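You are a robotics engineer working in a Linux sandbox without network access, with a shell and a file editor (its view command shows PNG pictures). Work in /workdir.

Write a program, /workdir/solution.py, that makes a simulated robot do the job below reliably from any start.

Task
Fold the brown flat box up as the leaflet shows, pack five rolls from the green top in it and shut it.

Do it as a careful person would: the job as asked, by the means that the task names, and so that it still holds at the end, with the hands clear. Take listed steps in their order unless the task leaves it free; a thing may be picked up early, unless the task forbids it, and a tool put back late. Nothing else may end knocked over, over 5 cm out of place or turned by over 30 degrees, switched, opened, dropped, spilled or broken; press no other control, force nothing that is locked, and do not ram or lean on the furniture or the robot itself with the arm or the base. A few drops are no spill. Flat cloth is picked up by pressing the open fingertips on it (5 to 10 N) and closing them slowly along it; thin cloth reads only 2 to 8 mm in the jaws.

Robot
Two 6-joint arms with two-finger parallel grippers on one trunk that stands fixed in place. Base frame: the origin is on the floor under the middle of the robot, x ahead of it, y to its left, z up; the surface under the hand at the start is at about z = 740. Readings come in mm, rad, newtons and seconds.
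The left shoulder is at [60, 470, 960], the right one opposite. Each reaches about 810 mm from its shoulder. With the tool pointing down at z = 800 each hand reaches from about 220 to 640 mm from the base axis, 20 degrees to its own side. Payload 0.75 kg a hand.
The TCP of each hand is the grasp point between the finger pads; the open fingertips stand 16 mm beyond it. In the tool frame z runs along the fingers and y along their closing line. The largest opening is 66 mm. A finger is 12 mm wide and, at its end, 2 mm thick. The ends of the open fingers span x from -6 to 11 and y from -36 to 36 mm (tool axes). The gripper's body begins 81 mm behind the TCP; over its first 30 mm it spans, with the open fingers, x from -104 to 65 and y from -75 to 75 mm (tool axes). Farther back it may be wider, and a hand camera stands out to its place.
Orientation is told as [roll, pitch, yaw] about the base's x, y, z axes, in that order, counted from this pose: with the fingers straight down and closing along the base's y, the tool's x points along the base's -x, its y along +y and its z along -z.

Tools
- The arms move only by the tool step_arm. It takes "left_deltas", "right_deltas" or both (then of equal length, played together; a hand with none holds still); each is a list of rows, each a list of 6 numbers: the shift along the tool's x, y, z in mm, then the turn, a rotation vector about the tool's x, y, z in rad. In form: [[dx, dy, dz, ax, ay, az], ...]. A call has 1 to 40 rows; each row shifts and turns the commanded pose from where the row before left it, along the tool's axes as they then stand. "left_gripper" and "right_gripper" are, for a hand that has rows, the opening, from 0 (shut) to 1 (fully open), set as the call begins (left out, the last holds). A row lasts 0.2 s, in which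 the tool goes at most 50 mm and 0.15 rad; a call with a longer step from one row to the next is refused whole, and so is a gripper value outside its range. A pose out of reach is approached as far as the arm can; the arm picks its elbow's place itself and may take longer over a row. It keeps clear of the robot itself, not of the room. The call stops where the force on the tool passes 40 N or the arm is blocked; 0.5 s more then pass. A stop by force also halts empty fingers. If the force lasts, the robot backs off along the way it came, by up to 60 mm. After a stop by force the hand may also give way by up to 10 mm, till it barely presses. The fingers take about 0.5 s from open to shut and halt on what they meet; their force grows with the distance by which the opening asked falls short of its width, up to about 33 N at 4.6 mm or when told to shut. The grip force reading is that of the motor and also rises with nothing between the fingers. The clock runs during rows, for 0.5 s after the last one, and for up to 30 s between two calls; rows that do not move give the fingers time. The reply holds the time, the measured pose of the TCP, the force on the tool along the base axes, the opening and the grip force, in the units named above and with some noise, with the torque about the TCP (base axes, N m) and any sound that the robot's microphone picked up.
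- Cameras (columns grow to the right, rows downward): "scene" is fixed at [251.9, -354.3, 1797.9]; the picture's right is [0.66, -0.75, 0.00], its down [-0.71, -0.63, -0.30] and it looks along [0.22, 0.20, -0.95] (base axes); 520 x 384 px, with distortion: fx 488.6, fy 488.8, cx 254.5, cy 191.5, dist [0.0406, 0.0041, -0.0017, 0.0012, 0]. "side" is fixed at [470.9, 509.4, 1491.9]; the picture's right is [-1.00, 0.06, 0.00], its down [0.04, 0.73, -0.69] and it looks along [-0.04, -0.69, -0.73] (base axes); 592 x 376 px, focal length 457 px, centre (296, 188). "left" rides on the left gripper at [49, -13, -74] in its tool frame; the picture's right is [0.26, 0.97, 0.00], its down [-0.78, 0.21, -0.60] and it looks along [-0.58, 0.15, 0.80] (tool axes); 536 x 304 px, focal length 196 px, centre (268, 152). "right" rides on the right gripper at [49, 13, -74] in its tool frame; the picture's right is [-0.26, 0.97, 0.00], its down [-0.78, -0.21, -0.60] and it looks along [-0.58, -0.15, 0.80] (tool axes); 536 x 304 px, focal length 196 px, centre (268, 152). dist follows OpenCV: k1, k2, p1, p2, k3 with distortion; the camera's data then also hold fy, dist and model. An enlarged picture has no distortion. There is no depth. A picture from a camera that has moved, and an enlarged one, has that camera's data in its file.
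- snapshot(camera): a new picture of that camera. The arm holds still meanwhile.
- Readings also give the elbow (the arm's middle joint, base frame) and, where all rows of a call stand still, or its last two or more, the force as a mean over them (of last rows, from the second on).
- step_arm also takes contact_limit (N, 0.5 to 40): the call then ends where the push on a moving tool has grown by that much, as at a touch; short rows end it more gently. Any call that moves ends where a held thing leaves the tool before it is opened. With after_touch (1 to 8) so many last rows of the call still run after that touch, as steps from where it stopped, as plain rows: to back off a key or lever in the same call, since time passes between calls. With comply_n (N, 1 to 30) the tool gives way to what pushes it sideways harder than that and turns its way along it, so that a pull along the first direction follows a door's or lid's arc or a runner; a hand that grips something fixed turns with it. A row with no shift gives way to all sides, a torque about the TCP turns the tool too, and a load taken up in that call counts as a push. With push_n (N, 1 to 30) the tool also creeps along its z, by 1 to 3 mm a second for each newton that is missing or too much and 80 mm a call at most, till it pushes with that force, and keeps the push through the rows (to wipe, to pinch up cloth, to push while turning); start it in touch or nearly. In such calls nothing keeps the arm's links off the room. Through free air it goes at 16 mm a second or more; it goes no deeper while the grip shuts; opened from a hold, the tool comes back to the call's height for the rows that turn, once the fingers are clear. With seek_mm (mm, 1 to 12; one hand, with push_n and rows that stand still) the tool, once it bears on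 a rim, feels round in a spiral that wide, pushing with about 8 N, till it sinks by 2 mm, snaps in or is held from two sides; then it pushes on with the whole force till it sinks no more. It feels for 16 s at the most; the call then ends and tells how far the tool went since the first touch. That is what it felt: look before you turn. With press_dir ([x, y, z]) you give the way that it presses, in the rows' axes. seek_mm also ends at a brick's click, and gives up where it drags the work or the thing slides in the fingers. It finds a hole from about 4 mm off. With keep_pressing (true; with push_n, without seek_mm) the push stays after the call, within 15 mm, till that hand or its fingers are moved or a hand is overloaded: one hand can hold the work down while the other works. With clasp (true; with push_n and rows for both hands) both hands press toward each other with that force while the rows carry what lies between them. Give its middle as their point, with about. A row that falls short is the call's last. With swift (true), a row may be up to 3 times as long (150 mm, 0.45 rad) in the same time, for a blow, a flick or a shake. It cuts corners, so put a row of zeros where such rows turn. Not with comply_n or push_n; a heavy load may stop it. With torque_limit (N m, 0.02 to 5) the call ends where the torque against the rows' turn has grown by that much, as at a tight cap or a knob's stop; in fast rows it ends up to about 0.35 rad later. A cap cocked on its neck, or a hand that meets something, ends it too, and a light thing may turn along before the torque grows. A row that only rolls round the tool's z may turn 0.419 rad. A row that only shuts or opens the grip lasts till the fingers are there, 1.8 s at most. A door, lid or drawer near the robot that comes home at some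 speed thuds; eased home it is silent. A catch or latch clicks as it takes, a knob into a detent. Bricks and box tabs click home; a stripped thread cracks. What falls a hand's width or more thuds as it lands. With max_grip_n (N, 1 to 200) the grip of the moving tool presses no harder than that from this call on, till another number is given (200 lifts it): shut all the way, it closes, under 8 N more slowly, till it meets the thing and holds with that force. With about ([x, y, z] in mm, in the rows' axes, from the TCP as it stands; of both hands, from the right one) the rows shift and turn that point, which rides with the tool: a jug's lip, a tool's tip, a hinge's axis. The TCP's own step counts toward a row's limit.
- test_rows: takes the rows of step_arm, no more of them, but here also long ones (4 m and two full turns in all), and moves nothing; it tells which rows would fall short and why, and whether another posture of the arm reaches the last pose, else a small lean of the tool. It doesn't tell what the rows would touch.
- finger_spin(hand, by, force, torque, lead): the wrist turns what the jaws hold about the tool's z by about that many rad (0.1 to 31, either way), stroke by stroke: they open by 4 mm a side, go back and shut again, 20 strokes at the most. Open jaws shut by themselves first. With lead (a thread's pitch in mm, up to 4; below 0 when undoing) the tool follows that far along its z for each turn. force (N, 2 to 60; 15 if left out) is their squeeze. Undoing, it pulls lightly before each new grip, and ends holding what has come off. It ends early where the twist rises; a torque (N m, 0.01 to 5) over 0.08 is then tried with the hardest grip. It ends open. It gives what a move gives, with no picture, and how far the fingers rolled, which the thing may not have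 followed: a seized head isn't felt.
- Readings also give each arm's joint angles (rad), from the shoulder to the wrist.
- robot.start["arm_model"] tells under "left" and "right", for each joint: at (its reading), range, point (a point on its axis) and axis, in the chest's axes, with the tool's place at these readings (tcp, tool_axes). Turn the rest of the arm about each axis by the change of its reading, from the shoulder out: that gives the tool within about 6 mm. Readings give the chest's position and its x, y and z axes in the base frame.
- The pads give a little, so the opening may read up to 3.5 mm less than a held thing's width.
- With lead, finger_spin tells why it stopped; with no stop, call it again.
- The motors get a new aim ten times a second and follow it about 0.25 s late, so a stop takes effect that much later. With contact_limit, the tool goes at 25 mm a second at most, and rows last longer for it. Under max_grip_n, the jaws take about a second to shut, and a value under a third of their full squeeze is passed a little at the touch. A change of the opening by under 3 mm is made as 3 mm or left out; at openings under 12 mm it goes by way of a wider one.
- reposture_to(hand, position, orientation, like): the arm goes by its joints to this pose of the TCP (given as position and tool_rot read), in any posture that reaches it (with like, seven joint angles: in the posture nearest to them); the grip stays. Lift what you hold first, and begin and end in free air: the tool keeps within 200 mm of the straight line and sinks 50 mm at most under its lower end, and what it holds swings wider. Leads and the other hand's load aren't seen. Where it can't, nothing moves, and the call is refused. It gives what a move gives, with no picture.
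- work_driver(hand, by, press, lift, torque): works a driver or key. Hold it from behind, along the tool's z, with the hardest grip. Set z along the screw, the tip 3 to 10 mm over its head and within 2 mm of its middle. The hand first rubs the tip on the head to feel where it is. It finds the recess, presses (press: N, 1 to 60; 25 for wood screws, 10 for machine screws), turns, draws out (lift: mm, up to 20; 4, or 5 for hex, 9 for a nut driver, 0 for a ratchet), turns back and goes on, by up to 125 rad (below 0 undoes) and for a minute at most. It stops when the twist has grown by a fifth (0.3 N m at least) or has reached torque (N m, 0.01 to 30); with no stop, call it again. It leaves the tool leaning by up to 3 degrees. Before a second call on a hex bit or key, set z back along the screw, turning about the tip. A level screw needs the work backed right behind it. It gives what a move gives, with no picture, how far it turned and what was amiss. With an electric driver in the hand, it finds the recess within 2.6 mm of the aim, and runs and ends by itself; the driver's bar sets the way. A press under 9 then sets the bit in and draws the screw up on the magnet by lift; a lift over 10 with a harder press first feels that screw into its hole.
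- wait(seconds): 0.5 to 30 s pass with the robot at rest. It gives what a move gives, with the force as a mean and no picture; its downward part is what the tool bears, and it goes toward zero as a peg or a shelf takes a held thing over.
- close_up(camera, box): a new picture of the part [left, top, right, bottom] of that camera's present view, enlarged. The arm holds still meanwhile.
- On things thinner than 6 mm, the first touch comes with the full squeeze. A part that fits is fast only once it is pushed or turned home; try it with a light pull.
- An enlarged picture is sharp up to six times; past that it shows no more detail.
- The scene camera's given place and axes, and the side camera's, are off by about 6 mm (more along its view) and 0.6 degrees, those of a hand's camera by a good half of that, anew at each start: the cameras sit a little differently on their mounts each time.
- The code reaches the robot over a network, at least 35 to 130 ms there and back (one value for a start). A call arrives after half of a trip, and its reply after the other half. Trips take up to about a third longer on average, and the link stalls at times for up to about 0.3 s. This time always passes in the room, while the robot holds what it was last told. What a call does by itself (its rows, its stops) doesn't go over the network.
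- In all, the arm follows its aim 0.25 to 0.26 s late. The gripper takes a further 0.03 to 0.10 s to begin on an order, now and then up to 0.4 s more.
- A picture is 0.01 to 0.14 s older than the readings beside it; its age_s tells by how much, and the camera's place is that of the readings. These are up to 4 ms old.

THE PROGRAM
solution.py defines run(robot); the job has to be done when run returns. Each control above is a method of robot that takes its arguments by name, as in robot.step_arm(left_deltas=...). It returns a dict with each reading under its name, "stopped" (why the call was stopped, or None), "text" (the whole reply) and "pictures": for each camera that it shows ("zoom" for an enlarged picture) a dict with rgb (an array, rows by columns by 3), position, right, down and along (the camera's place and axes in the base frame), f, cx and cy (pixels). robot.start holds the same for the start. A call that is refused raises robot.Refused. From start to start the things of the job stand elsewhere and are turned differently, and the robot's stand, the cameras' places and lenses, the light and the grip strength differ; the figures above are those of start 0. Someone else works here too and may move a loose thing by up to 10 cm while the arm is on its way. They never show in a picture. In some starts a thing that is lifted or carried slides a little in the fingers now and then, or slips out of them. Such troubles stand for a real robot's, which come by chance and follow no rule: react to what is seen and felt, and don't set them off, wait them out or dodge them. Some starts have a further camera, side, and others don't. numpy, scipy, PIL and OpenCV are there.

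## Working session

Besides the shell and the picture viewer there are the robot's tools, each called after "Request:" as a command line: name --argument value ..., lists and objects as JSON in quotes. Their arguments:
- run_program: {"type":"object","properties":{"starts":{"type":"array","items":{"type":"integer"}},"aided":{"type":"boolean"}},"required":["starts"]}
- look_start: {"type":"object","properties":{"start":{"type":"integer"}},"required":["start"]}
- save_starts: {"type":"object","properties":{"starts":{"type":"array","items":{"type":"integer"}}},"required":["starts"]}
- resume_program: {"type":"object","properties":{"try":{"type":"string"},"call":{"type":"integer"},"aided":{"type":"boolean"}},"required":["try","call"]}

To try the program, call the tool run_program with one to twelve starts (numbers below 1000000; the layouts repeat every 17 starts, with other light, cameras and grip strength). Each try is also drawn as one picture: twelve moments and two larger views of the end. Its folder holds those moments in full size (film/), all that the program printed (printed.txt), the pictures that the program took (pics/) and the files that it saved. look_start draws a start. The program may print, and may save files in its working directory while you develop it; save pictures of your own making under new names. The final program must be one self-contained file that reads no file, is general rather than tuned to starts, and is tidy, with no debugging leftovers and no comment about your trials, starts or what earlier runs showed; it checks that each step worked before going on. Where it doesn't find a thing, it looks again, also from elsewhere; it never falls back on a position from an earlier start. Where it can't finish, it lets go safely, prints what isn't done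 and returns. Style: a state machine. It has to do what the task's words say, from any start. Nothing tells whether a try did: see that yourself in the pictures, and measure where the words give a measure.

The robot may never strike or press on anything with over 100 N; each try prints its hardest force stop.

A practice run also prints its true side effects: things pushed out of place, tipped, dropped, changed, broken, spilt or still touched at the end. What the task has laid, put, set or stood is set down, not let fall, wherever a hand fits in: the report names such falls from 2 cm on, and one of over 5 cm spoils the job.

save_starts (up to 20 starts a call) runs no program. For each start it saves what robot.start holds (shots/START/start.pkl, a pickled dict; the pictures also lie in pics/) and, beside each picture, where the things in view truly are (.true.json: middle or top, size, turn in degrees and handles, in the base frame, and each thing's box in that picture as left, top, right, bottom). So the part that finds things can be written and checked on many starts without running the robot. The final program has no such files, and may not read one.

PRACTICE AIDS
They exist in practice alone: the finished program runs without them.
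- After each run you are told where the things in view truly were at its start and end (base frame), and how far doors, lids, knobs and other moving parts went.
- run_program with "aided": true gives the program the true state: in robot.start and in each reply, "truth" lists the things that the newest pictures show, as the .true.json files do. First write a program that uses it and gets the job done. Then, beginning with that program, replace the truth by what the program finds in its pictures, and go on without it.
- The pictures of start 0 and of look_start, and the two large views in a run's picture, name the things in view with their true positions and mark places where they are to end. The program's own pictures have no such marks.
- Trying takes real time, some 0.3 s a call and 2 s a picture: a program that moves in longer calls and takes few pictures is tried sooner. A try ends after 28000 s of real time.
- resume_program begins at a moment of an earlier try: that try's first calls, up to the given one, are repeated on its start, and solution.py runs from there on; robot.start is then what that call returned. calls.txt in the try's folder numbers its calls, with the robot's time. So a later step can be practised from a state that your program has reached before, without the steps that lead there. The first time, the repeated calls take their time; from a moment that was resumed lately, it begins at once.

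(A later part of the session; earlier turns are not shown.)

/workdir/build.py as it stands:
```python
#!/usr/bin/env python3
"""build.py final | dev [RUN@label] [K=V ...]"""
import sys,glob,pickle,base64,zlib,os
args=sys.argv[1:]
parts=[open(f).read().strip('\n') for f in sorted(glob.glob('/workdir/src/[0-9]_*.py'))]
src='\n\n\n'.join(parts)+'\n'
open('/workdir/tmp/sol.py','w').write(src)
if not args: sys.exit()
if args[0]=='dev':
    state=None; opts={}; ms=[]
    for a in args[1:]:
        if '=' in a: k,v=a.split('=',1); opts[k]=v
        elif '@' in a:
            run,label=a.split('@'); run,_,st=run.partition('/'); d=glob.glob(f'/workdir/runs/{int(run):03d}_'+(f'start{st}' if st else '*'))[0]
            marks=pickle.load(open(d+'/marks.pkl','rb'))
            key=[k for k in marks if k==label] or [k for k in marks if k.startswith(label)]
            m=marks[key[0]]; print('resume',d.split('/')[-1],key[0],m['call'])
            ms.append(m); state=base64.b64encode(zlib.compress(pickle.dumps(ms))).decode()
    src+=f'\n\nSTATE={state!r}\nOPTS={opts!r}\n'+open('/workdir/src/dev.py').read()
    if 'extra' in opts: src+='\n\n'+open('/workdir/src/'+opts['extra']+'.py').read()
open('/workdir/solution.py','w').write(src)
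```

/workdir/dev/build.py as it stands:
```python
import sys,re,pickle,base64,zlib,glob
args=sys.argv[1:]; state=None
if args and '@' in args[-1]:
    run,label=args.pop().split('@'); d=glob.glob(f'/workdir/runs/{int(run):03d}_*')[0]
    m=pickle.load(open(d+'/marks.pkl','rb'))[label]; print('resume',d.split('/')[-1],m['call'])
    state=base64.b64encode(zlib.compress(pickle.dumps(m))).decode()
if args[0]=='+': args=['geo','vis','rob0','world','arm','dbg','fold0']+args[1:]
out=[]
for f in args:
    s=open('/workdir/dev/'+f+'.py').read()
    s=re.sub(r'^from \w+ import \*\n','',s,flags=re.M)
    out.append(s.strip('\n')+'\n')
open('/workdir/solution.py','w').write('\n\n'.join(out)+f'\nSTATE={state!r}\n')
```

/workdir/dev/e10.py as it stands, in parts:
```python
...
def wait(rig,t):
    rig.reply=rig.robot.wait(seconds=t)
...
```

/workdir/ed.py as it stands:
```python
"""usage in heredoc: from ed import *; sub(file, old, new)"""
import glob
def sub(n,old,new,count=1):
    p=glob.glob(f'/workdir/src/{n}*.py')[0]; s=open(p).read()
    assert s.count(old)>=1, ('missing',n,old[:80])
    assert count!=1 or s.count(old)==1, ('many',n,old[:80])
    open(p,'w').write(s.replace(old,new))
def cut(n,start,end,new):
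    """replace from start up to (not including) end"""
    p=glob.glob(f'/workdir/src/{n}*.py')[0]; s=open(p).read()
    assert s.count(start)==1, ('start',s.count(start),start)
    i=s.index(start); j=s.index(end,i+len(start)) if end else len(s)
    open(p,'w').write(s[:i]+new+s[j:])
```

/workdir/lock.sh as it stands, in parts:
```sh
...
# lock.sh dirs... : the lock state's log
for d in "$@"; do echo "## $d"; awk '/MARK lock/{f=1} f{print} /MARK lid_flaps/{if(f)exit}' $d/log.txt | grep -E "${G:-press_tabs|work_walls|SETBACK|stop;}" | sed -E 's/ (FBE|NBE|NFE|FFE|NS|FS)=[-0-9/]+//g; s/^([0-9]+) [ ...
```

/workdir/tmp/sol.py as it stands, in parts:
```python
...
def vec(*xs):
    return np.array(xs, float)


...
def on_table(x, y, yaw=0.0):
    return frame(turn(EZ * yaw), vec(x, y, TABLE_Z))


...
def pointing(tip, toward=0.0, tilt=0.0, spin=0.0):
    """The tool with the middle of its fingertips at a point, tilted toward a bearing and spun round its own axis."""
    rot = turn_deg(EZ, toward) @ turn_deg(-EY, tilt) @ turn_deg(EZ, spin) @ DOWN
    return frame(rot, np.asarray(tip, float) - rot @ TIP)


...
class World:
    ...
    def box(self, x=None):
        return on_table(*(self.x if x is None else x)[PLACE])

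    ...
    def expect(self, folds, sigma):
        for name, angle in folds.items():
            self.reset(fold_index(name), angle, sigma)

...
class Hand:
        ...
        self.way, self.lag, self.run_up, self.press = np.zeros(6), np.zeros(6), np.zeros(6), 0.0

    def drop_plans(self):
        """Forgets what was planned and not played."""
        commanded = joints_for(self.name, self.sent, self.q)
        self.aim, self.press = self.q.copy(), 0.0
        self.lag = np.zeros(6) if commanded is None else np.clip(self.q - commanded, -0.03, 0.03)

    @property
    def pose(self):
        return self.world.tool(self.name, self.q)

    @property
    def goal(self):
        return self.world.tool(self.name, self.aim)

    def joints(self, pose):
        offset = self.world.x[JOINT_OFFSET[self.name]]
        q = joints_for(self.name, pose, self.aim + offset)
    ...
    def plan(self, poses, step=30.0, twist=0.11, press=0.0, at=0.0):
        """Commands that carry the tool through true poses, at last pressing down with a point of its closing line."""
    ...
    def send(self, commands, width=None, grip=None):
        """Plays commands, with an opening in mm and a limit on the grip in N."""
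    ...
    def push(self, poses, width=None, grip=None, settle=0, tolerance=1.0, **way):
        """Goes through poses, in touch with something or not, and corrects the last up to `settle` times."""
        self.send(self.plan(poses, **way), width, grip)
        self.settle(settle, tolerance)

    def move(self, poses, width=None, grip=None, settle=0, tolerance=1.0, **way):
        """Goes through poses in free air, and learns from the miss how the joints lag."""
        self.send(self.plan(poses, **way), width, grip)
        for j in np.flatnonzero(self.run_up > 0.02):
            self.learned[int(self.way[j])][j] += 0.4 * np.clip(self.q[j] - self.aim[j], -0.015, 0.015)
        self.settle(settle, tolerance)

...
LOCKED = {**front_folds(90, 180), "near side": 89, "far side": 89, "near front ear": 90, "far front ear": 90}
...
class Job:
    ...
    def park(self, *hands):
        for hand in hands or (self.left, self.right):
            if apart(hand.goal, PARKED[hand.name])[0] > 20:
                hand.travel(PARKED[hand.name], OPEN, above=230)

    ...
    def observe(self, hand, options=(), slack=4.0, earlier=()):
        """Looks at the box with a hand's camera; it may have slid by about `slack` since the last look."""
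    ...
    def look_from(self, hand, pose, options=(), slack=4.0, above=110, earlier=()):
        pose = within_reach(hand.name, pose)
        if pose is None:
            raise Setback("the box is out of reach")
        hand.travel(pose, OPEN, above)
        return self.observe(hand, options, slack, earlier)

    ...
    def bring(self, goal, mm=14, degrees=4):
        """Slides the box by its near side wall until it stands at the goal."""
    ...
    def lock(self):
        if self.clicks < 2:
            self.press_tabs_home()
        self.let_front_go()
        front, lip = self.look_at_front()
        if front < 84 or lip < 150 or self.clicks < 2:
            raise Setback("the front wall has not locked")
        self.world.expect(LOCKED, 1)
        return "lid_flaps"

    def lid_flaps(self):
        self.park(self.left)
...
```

```bash
cd /workdir; for d in $(ls -d runs/14[2-9]_*); do echo $d; sed -E "s/ (FBE|NBE|NFE|FFE|NS|FS)=[-0-9/]+//g" $d/log.txt | cut -c1-150; done
```

```text
runs/142_start255
start keys ['stopped', 'text', 't', 'left_position', 'left_tool_rot']
519 821s experiment:2241 L19 tip -6,76,100 miss -6,-0,-10 w66 g0 F-8,11,1 | front=90 inner=100 rim=79 box 384 -82 -2 
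520 SEE left experiment:2241 ok clash 0.02 0.1s box 380 -80 -1.9 err [-4.   1.8  0.1]
521 822s experiment:2242 L4 tip -4,75,67 miss -4,-1,-5 w50 g0 F4,-6,4 | front=90 inner=100 rim=79 box 384 -82 -2 
522 823s experiment:2242 L1 tip -3,76,68 miss -3,-0,-4 w50 g0 F-1,-0,-6 | front=90 inner=100 rim=79 box 384 -82 -2 
523 824s experiment:2242 L1 tip -1,76,72 miss -1,-0,-0 w50 g0 F-3,4,-7 | front=90 inner=100 rim=79 box 384 -82 -2 
524 827s experiment:2243 L10 tip -0,76,56 miss -0,-0,0 w49 g0 F11,-15,24 | front=90 inner=95 rim=84 box 385 -82 -3 
525 829s experiment:2244 L10 tip -0,76,55 miss -0,-0,-0 w49 g0 F8,-12,23 | front=90 inner=91 rim=88 box 385 -82 -3 
526 831s experiment:2245 L5 tip -1,78,107 miss -1,2,-3 w50 g0 F-2,3,-7 | front=90 inner=91 rim=89 box 385 -82 -3 
527 836s look_at_front:1527 L20 tip -48,122,123 miss -3,-1,-1 w66 g0 F11,-14,-2 | front=90 inner=91 rim=89 box 385 -82 -3 
528 SEE left look_at_front:1527 ok clash 0.01 0.5s box 379 -81 -2.3 err [-6.2  1.   0.7] front=90/90 rim=82/89 inner=98/91
529 840s park:1286 L16 tip -105,507,242 miss -3,-0,-2 w66 g0 F10,-3,3 | front=90 inner=91 rim=89 box 385 -82 -3 
530 846s bring:1440 R26 tip -106,-0,85 miss 1,-0,4 w40 g0 F2,1,4 | front=90 inner=91 rim=89 box 385 -82 -3 
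531 SEE right bring:1441 ok clash 0.02 0.1s box 380 -84 -2.2 err [-5.4 -1.7  0.8] rim=82/89 inner=98/91
532 848s bring:1442 R4 tip -106,-1,37 miss 1,-1,1 w40 g0 F1,1,4 | front=90 inner=91 rim=89 box 385 -82 -3 
533 848s bring:1442 R1 tip -105,1,37 miss 2,1,1 w40 g0 F-6,-9,2 | front=90 inner=91 rim=89 box 385 -82 -3 
534 849s bring:1443 R1 tip -105,2,37 miss 2,2,1 w2 g33 F-5,-8,4 | front=90 inner=91 rim=88 box 388 -83 -3 
535 851s bring:1446 R7 tip -66,-49,37 miss 1,0,1 w2 g33 F3,7,2 | front=90 inner=91 rim=88 box 425 -131 -1 
536 852s bring:1448 R1 tip -105,-1,37 miss 2,-1,1 w40 g0 F2,4,1 | front=90 inner=91 rim=88 box 425 -131 -1 
537 854s bring:1449 R3 tip -105,1,110 miss 2,1,4 w40 g0 F1,-0,-8 | front=90 inner=91 rim=88 box 425 -131 -1 
538 SEE right bring:1450 ok clash 0.01 0.1s box 420 -131 -0.6 err [-5.3 -0.3  0.4] rim=82/88 inner=98/91
540 SEE right experiment:2250 ok clash 0.02 0.1s box 420 -132 -0.7 err [-5.3 -0.6  0.3] rim=82/88 inner=98/91
541 886s experiment:2250 R2 tip -104,4,118 miss 4,4,12 w40 g0 F3,3,-3 | front=90 inner=91 rim=88 box 425 -131 -1 
543 SEE right experiment:2250 ok clash 0.01 0.1s box 420 -132 -1.0 err [-5.5 -1.2  0. ] rim=82/88 inner=98/91
544 917s experiment:2250 R2 tip -104,4,121 miss 4,4,15 w40 g0 F0,2,-1 | front=90 inner=91 rim=88 box 425 -131 -1 
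546 SEE right experiment:2250 ok clash 0.01 0.1s box 419 -132 -0.9 err [-5.6 -1.3  0.1] rim=82/88 inner=98/91
547 949s experiment:2250 R2 tip -104,5,122 miss 4,4,16 w40 g0 F1,1,-0 | front=90 inner=91 rim=88 box 425 -131 -1 
548 951s bring:1440 R8 tip -106,0,83 miss 1,0,2 w40 g0 F0,2,4 | front=90 inner=91 rim=88 box 425 -131 -1 
549 SEE right bring:1441 ok clash 0.01 0.1s box 420 -132 -0.5 err [-5.  -1.3  0.5] rim=82/88 inner=98/91
550 953s bring:1442 R4 tip -106,-0,38 miss 1,-0,2 w40 g0 F1,2,4 | front=90 inner=91 rim=88 box 425 -131 -1 
551 954s bring:1442 R1 tip -106,-1,36 miss 1,-1,-0 w40 g0 F1,1,5 | front=90 inner=91 rim=88 box 425 -131 -1 
552 955s bring:1443 R1 tip -107,-1,35 miss -0,-1,-1 w2 g33 F-5,-6,4 | front=90 inner=91 rim=88 box 427 -131 -1 
553 957s bring:1446 R7 tip -126,52,37 miss 3,1,1 w2 g33 F-6,-11,2 | front=90 inner=91 rim=88 box 407 -77 -1 UP 743 1 
554 958s bring:1448 R1 tip -103,1,36 miss 3,1,0 w40 g0 F-6,-10,3 | front=90 inner=91 rim=88 box 407 -77 -1 
555 959s bring:1449 R3 tip -104,1,111 miss 2,1,5 w40 g0 F1,1,-7 | front=90 inner=91 rim=88 box 407 -77 -1 
556 SEE right bring:1450 ok clash 0.01 0.1s box 401 -78 -0.7 err [-5.9 -1.   0.3] rim=82/88 inner=98/91
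SHOT end front=90 inner=91 rim=88 box 407 -77 -1 [[288.0, 212.0, 750.0, 0.0], [356.0, 210.0, 750.0, 0.0], [421.0, 211.0, 750.0, 0.0], [487.0, 211.0, 7
END real 55 offsets [-0.4  0.2 -0.2  0.7  2.   0.1] [ 0.9 -0.1  0.4 -1.8  0.9 -0.4]
```

```bash
cd /workdir; python3 - <<'E'
from ed import *
sub(6,'''    @property
    def clicks(self):
''','''    def press_rim_level(self):
        """The tabs click before they are fully in their slots; a steady press on the rim sends them home."""
        hand = self.right

        def pose(z):
            return self.world.box() @ pointing(vec(0, 76.5, z), 90, 8, 180)

        self.park(self.left)
        self.look_from(hand, pose(110))
        hand.move([pose(70)], 30, step=12, settle=2)
        with contextlib.suppress(Setback):
            hand.send(hand.plan([pose(57)], 3, 0.1) + hand.plan([pose(55.5)], 0.3, 0.1, 10))
            for _ in range(4):
                hand.push([pose(55.5)] * 10, press=np.clip(hand.press + 0.5 * (31 - hand.force), 4, 22))
        hand.send(hand.plan([pose(60)], 2, 0.1) + hand.plan([pose(110)], 25, 0.1))
        self.observe(hand)

    @property
    def clicks(self):
''')
sub(6,'''        self.world.expect(LOCKED, 1)
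        return "lid_flaps"
''','''        self.world.expect(LOCKED, 1)
        self.press_rim_level()
        return "lid_flaps"
''')
E
cat > src/x2.py <<'E'
def experiment(job):
    job.press_rim_level()
    job.bring(on_table(418,-130),8,3)
    for i in range(3):
        job.robot.wait(seconds=30)
    job.bring(on_table(398,-80),8,3)
E
./build.py dev 138/255@lid_flaps 138/256@lid_flaps truth=0 extra=x2
```

```text
resume 138_start255 lid_flaps.518 518
resume 138_start256 lid_flaps.499 499
```

Request:
resume_program --try "138_start256" --call 499 --aided true

```text
start 256: the program ran to its end; ended at 901 s after 34 calls; force stops 0; side effects: none; picture: runs/143_start256/film.png
truly, at the start (base frame, mm): brown flat box middle [531.0, -317.0, 741.0], turned 179.0 degrees; roll middle [351.0, 13.0, 750.0], turned -102.0 degrees; brown flat box inside top [531.0, -319.0, 743.0], turned 179.0 degrees; roll middle [556.0, 134.0, 750.0], turned 54.0 degrees; roll middle [578.0, -17.0, 750.0], turned 122.0 degrees; roll middle [490.0, -44.0, 750.0], turned -22.0 degrees; roll middle [433.0, 121.0, 750.0], turned -58.0 degrees; brown flat box right side middle [398.0, -314.0, 741.0], turned to 0.0 degrees (shut 90.0, open 0.0); brown flat box right front ear middle [401.0, -207.0, 741.0], turned to -0.0 degrees (shut 90.0, open 0.0); brown flat box right back ear middle [396.0, -422.0, 741.0], turned to 0.0 degrees (shut 90.0, open 0.0); brown flat box front wall middle [534.0, -209.0, 741.0], turned to -0.0 degrees (shut 90.0, open 0.0); brown flat box wall top middle [534.0, -179.0, 741.0], turned to -0.0 degrees (shut 90.0, open 0.0); brown flat box inner wall middle [535.0, -150.0, 741.0], turned to -0.0 degrees (shut 90.0, open 0.0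); brown flat box back wall middle [529.0, -425.0, 741.0], turned to -0.0 degrees (shut 90.0, open 0.0); brown flat box right lid wing middle [405.0, -529.0, 741.0], turned to 0.0 degrees (shut 90.0, open 0.0)
truly, at the end (base frame, mm): brown flat box middle [405.0, -77.0, 741.0], turned 180.0 degrees; roll middle [329.0, 211.0, 750.0], turned 44.0 degrees; brown flat box inside top [405.0, -79.0, 743.0], turned 180.0 degrees; roll middle [390.0, 215.0, 750.0], turned -54.0 degrees; roll middle [458.0, 215.0, 750.0], turned -78.0 degrees; roll middle [523.0, 214.0, 750.0], turned 162.0 degrees; roll middle [585.0, 215.0, 750.0], turned 2.0 degrees; brown flat box right side middle [298.0, -76.0, 768.0], turned to 89.1 degrees (shut 90.0, open 0.0); brown flat box right back ear middle [326.0, -156.0, 768.0], turned to 86.9 degrees (shut 90.0, open 0.0); brown flat box wall top middle [405.0, 1.0, 795.0], turned to 88.7 degrees (shut 90.0, open 0.0); brown flat box inner wall middle [405.0, -3.0, 769.0], turned to 90.6 degrees (shut 90.0, open 0.0); brown flat box front wall middle [405.0, 5.0, 768.0], turned to 89.5 degrees (shut 90.0, open 0.0); brown flat box back wall middle [404.0, -186.0, 741.0], turned to 0.0 degrees (shut 90.0, open 0.0); brown flat box left front ear middle [483.0, 0.0, 768.0], turned to 89.6 degrees (shut 90.0, open 0.0); brown flat box left back ear middle [481.0, -156.0, 768.0], turned to 89.9 degrees (shut 90.0, open 0.0); brown flat box left side middle [511.0, -78.0, 768.0], turned to 89.2 degrees (shut 90.0, open 0.0)
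truly, parts that move: brown flat box right side turns from 90 (shut) to 0 (open) degrees: 0 at the start, 0 to 89.2 on the way, 89.1 at the end; brown flat box right front ear turns from 90 (shut) to 0 (open) degrees: -0 at the start, -0 to 89.6 on the way, 89.6 at the end; brown flat box right back ear turns from 90 (shut) to 0 (open) degrees: 0 at the start, 0 to 86.9 on the way, 86.9 at the end; brown flat box front wall turns from 90 (shut) to 0 (open) degrees: -0 at the start, -0 to 90.6 on the way, 89.5 at the end; brown flat box wall top turns from 90 (shut) to 0 (open) degrees: -0 at the start, -0 to 89.2 on the way, 88.7 at the end; brown flat box inner wall turns from 90 (shut) to 0 (open) degrees: -0 at the start, -0 to 100.6 on the way, 90.6 at the end; brown flat box back wall turns from 90 (shut) to 0 (open) degrees: -0 at the start, -0.1 to -0 on the way, 0 at the end; brown flat box right lid wing turns from 90 (shut) to 0 (open) degrees: 0 at the start, 0 to 0.1 on the way, 0.1 at the end
```

Request:
resume_program --try "138_start255" --call 518 --aided true

```text
start 255: the program ran to its end; ended at 958 s after 35 calls; force stops 0; side effects: none; picture: runs/144_start255/film.png
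truly, at the start (base frame, mm): brown flat box middle [449.0, -232.0, 741.0], turned -158.0 degrees; roll middle [477.0, 123.0, 750.0], turned 84.0 degrees; brown flat box inside top [450.0, -234.0, 743.0], turned -158.0 degrees; roll middle [327.0, 9.0, 750.0], turned -101.0 degrees; roll middle [566.0, 121.0, 750.0], turned 94.0 degrees; roll middle [440.0, 27.0, 750.0], turned 35.0 degrees; roll middle [355.0, 140.0, 750.0], turned -27.0 degrees; brown flat box right side middle [325.0, -282.0, 741.0], turned to 0.0 degrees (shut 90.0, open 0.0); brown flat box right front ear middle [285.0, -182.0, 741.0], turned to -0.0 degrees (shut 90.0, open 0.0); brown flat box front wall middle [409.0, -132.0, 741.0], turned to -0.0 degrees (shut 90.0, open 0.0); brown flat box inner wall middle [387.0, -77.0, 741.0], turned to -0.0 degrees (shut 90.0, open 0.0); brown flat box wall top middle [398.0, -104.0, 741.0], turned to -0.0 degrees (shut 90.0, open 0.0); brown flat box right back ear middle [365.0, -381.0, 741.0], turned to 0.0 degrees (shut 90.0, open 0.0); brown flat box back wall middle [489.0, -333.0, 741.0], turned to -0.0 degrees (shut 90.0, open 0.0); brown flat box left front ear middle [532.0, -83.0, 741.0], turned to -0.0 degrees (shut 90.0, open 0.0); brown flat box left side middle [573.0, -183.0, 741.0], turned to 0.0 degrees (shut 90.0, open 0.0)
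truly, at the end (base frame, mm): brown flat box middle [407.0, -80.0, 742.0], turned 179.0 degrees; roll middle [288.0, 212.0, 750.0], turned -27.0 degrees; brown flat box inside top [407.0, -82.0, 743.0], turned 179.0 degrees; roll middle [356.0, 210.0, 750.0], turned 82.0 degrees; roll middle [421.0, 211.0, 750.0], turned 92.0 degrees; roll middle [487.0, 211.0, 750.0], turned 52.0 degrees; roll middle [551.0, 209.0, 750.0], turned -69.0 degrees; brown flat box right side middle [300.0, -79.0, 768.0], turned to 89.5 degrees (shut 90.0, open 0.0); brown flat box right back ear middle [329.0, -158.0, 768.0], turned to 88.7 degrees (shut 90.0, open 0.0); brown flat box wall top middle [408.0, -2.0, 794.0], turned to 92.2 degrees (shut 90.0, open 0.0); brown flat box inner wall middle [408.0, -5.0, 768.0], turned to 87.1 degrees (shut 90.0, open 0.0); brown flat box front wall middle [408.0, 2.0, 768.0], turned to 89.5 degrees (shut 90.0, open 0.0); brown flat box back wall middle [406.0, -188.0, 742.0], turned to -0.1 degrees (shut 90.0, open 0.0); brown flat box left back ear middle [484.0, -160.0, 768.0], turned to 88.4 degrees (shut 90.0, open 0.0); brown flat box left side middle [514.0, -81.0, 768.0], turned to 89.5 degrees (shut 90.0, open 0.0); brown flat box right lid wing middle [282.0, -293.0, 742.0], turned to 0.5 degrees (shut 90.0, open 0.0)
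truly, parts that move: brown flat box right side turns from 90 (shut) to 0 (open) degrees: 0 at the start, 0 to 89.6 on the way, 89.5 at the end; brown flat box right front ear turns from 90 (shut) to 0 (open) degrees: -0 at the start, -0 to 89.6 on the way, 89.6 at the end; brown flat box front wall turns from 90 (shut) to 0 (open) degrees: -0 at the start, -0 to 90.6 on the way, 89.5 at the end; brown flat box inner wall turns from 90 (shut) to 0 (open) degrees: -0 at the start, -0 to 99.8 on the way, 87.1 at the end; brown flat box wall top turns from 90 (shut) to 0 (open) degrees: -0 at the start, -0 to 92.2 on the way, 92.2 at the end; brown flat box right back ear turns from 90 (shut) to 0 (open) degrees: 0 at the start, 0 to 88.7 on the way, 88.7 at the end; brown flat box back wall turns from 90 (shut) to 0 (open) degrees: -0 at the start, -0.5 to -0 on the way, -0.1 at the end; brown flat box left front ear turns from 90 (shut) to 0 (open) degrees: -0 at the start, -0 to 89.6 on the way, 89.6 at the end
```

```bash
cd /workdir; for d in $(ls -d runs/14[3-9]_*); do echo $d; sed -E "s/ (FBE|NBE|NFE|FFE|NS|FS)=[-0-9/]+//g" $d/log.txt | grep -v " bring" | cut -c1-150; done
```

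```text
runs/143_start256
start keys ['stopped', 'text', 't', 'left_position', 'left_tool_rot']
500 767s park:1286 L16 tip -130,508,240 miss -7,-2,-4 w66 g0 F12,-1,2 | front=90 inner=101 rim=78 box 397 -80 -3 
501 769s press_rim_level:1675 R8 tip -0,78,110 miss -0,2,-0 w66 g0 F-11,-15,-2 | front=90 inner=101 rim=78 box 397 -80 -3 
502 SEE right press_rim_level:1675 ok clash 0.08 0.1s box 393 -85 -3.2 err [-3.9 -5.2 -0.2] rim=82/78
503 771s press_rim_level:1676 R4 tip 3,77,73 miss 3,1,3 w30 g0 F2,2,5 | front=90 inner=101 rim=78 box 397 -80 -3 
504 771s press_rim_level:1676 R1 tip -0,75,67 miss -0,-2,-3 w30 g0 F3,6,3 | front=90 inner=101 rim=78 box 397 -80 -3 
505 772s press_rim_level:1676 R1 tip 0,75,68 miss 0,-2,-2 w30 g0 F2,2,-6 | front=90 inner=101 rim=78 box 397 -80 -3 
506 775s press_rim_level:1678 R10 tip 2,75,57 miss 2,-2,2 w30 g0 F8,13,19 | front=90 inner=100 rim=79 box 397 -80 -3 
507 777s press_rim_level:1680 R10 tip 1,75,57 miss 1,-2,2 w30 g0 F-5,-3,16 | front=90 inner=100 rim=79 box 397 -80 -3 
508 780s press_rim_level:1680 R10 tip 2,74,57 miss 2,-2,1 w29 g0 F4,13,25 | front=91 inner=97 rim=82 box 397 -80 -3 
509 782s press_rim_level:1680 R10 tip 1,73,56 miss 1,-4,1 w29 g0 F-2,5,23 | front=91 inner=91 rim=88 box 397 -82 -3 
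510 785s press_rim_level:1680 R10 tip 1,73,56 miss 1,-4,0 w29 g0 F-2,4,25 | front=90 inner=90 rim=89 box 397 -82 -3 
511 786s press_rim_level:1681 R5 tip 3,75,109 miss 3,-2,-1 w30 g0 F0,-0,-6 | front=90 inner=90 rim=89 box 397 -82 -3 
512 SEE right press_rim_level:1682 ok clash 0.13 0.1s box 393 -87 -3.0 err [-4.5 -5.2  0. ] rim=82/89 inner=98/90
SHOT end front=90 inner=91 rim=89 box 405 -77 0 [[329.0, 211.0, 750.0, 0.0], [390.0, 215.0, 750.0, 0.0], [458.0, 215.0, 750.0, 0.0], [523.0, 214.0, 75
END real 39 offsets [ 0.1  0.2 -0.3  1.2  0.1 -1. ] [ 0.5 -0.3  0.9 -3.1  1.2 -1.4]
runs/144_start255
start keys ['stopped', 'text', 't', 'left_position', 'left_tool_rot']
519 820s park:1286 L16 tip -104,502,243 miss -3,-5,-1 w66 g0 F10,-3,2 | front=90 inner=100 rim=79 box 384 -82 -2 
520 822s press_rim_level:1675 R8 tip 2,78,115 miss 2,1,5 w66 g0 F-10,-15,-1 | front=90 inner=100 rim=79 box 384 -82 -2 
521 SEE right press_rim_level:1675 ok clash 0.01 0.1s box 378 -82 -2.3 err [-5.9 -0.3 -0.3]
522 824s press_rim_level:1676 R4 tip 0,76,71 miss 0,-1,1 w30 g0 F0,2,4 | front=90 inner=100 rim=79 box 384 -82 -2 
523 825s press_rim_level:1676 R1 tip 1,76,69 miss 1,-0,-1 w30 g0 F-11,-14,0 | front=90 inner=100 rim=79 box 384 -82 -2 
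524 826s press_rim_level:1676 R1 tip -0,77,73 miss -0,1,3 w30 g0 F8,11,-6 | front=90 inner=100 rim=79 box 384 -82 -2 
525 828s press_rim_level:1678 R10 tip -1,76,55 miss -1,-0,-0 w30 g0 F6,8,17 | front=90 inner=97 rim=82 box 384 -82 -2 
526 831s press_rim_level:1680 R10 tip -1,75,55 miss -1,-2,-1 w30 g0 F2,6,20 | front=90 inner=92 rim=87 box 384 -82 -2 
527 834s press_rim_level:1680 R10 tip -1,75,54 miss -1,-2,-1 w30 g0 F-3,3,22 | front=91 inner=89 rim=90 box 384 -82 -2 
528 836s press_rim_level:1680 R10 tip -1,75,54 miss -1,-2,-1 w30 g0 F0,5,25 | front=91 inner=88 rim=91 box 384 -82 -2 
529 839s press_rim_level:1680 R10 tip -1,74,54 miss -1,-2,-2 w30 g0 F0,6,25 | front=90 inner=87 rim=92 box 384 -82 -2 
530 840s press_rim_level:1681 R5 tip 0,79,116 miss 0,3,6 w30 g0 F-0,2,-6 | front=90 inner=87 rim=92 box 384 -84 -2 
531 SEE right press_rim_level:1682 ok clash 0.01 0.1s box 378 -85 -2.2 err [-6.2 -0.6 -0.2] rim=82/92 inner=98/87
SHOT end front=90 inner=87 rim=92 box 407 -80 -1 [[288.0, 212.0, 750.0, 0.0], [356.0, 210.0, 750.0, 0.0], [421.0, 211.0, 750.0, 0.0], [487.0, 211.0, 7
END real 48 offsets [-0.4  0.1 -0.1  0.7  2.   0.1] [ 0.8 -0.2  0.4 -1.8  0.9 -0.5]
```

```bash
cd /workdir; rm -rf src_145; cp -r src src_145; ./build.py dev truth=0 setbacks=6
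```

```text
(no output)
```

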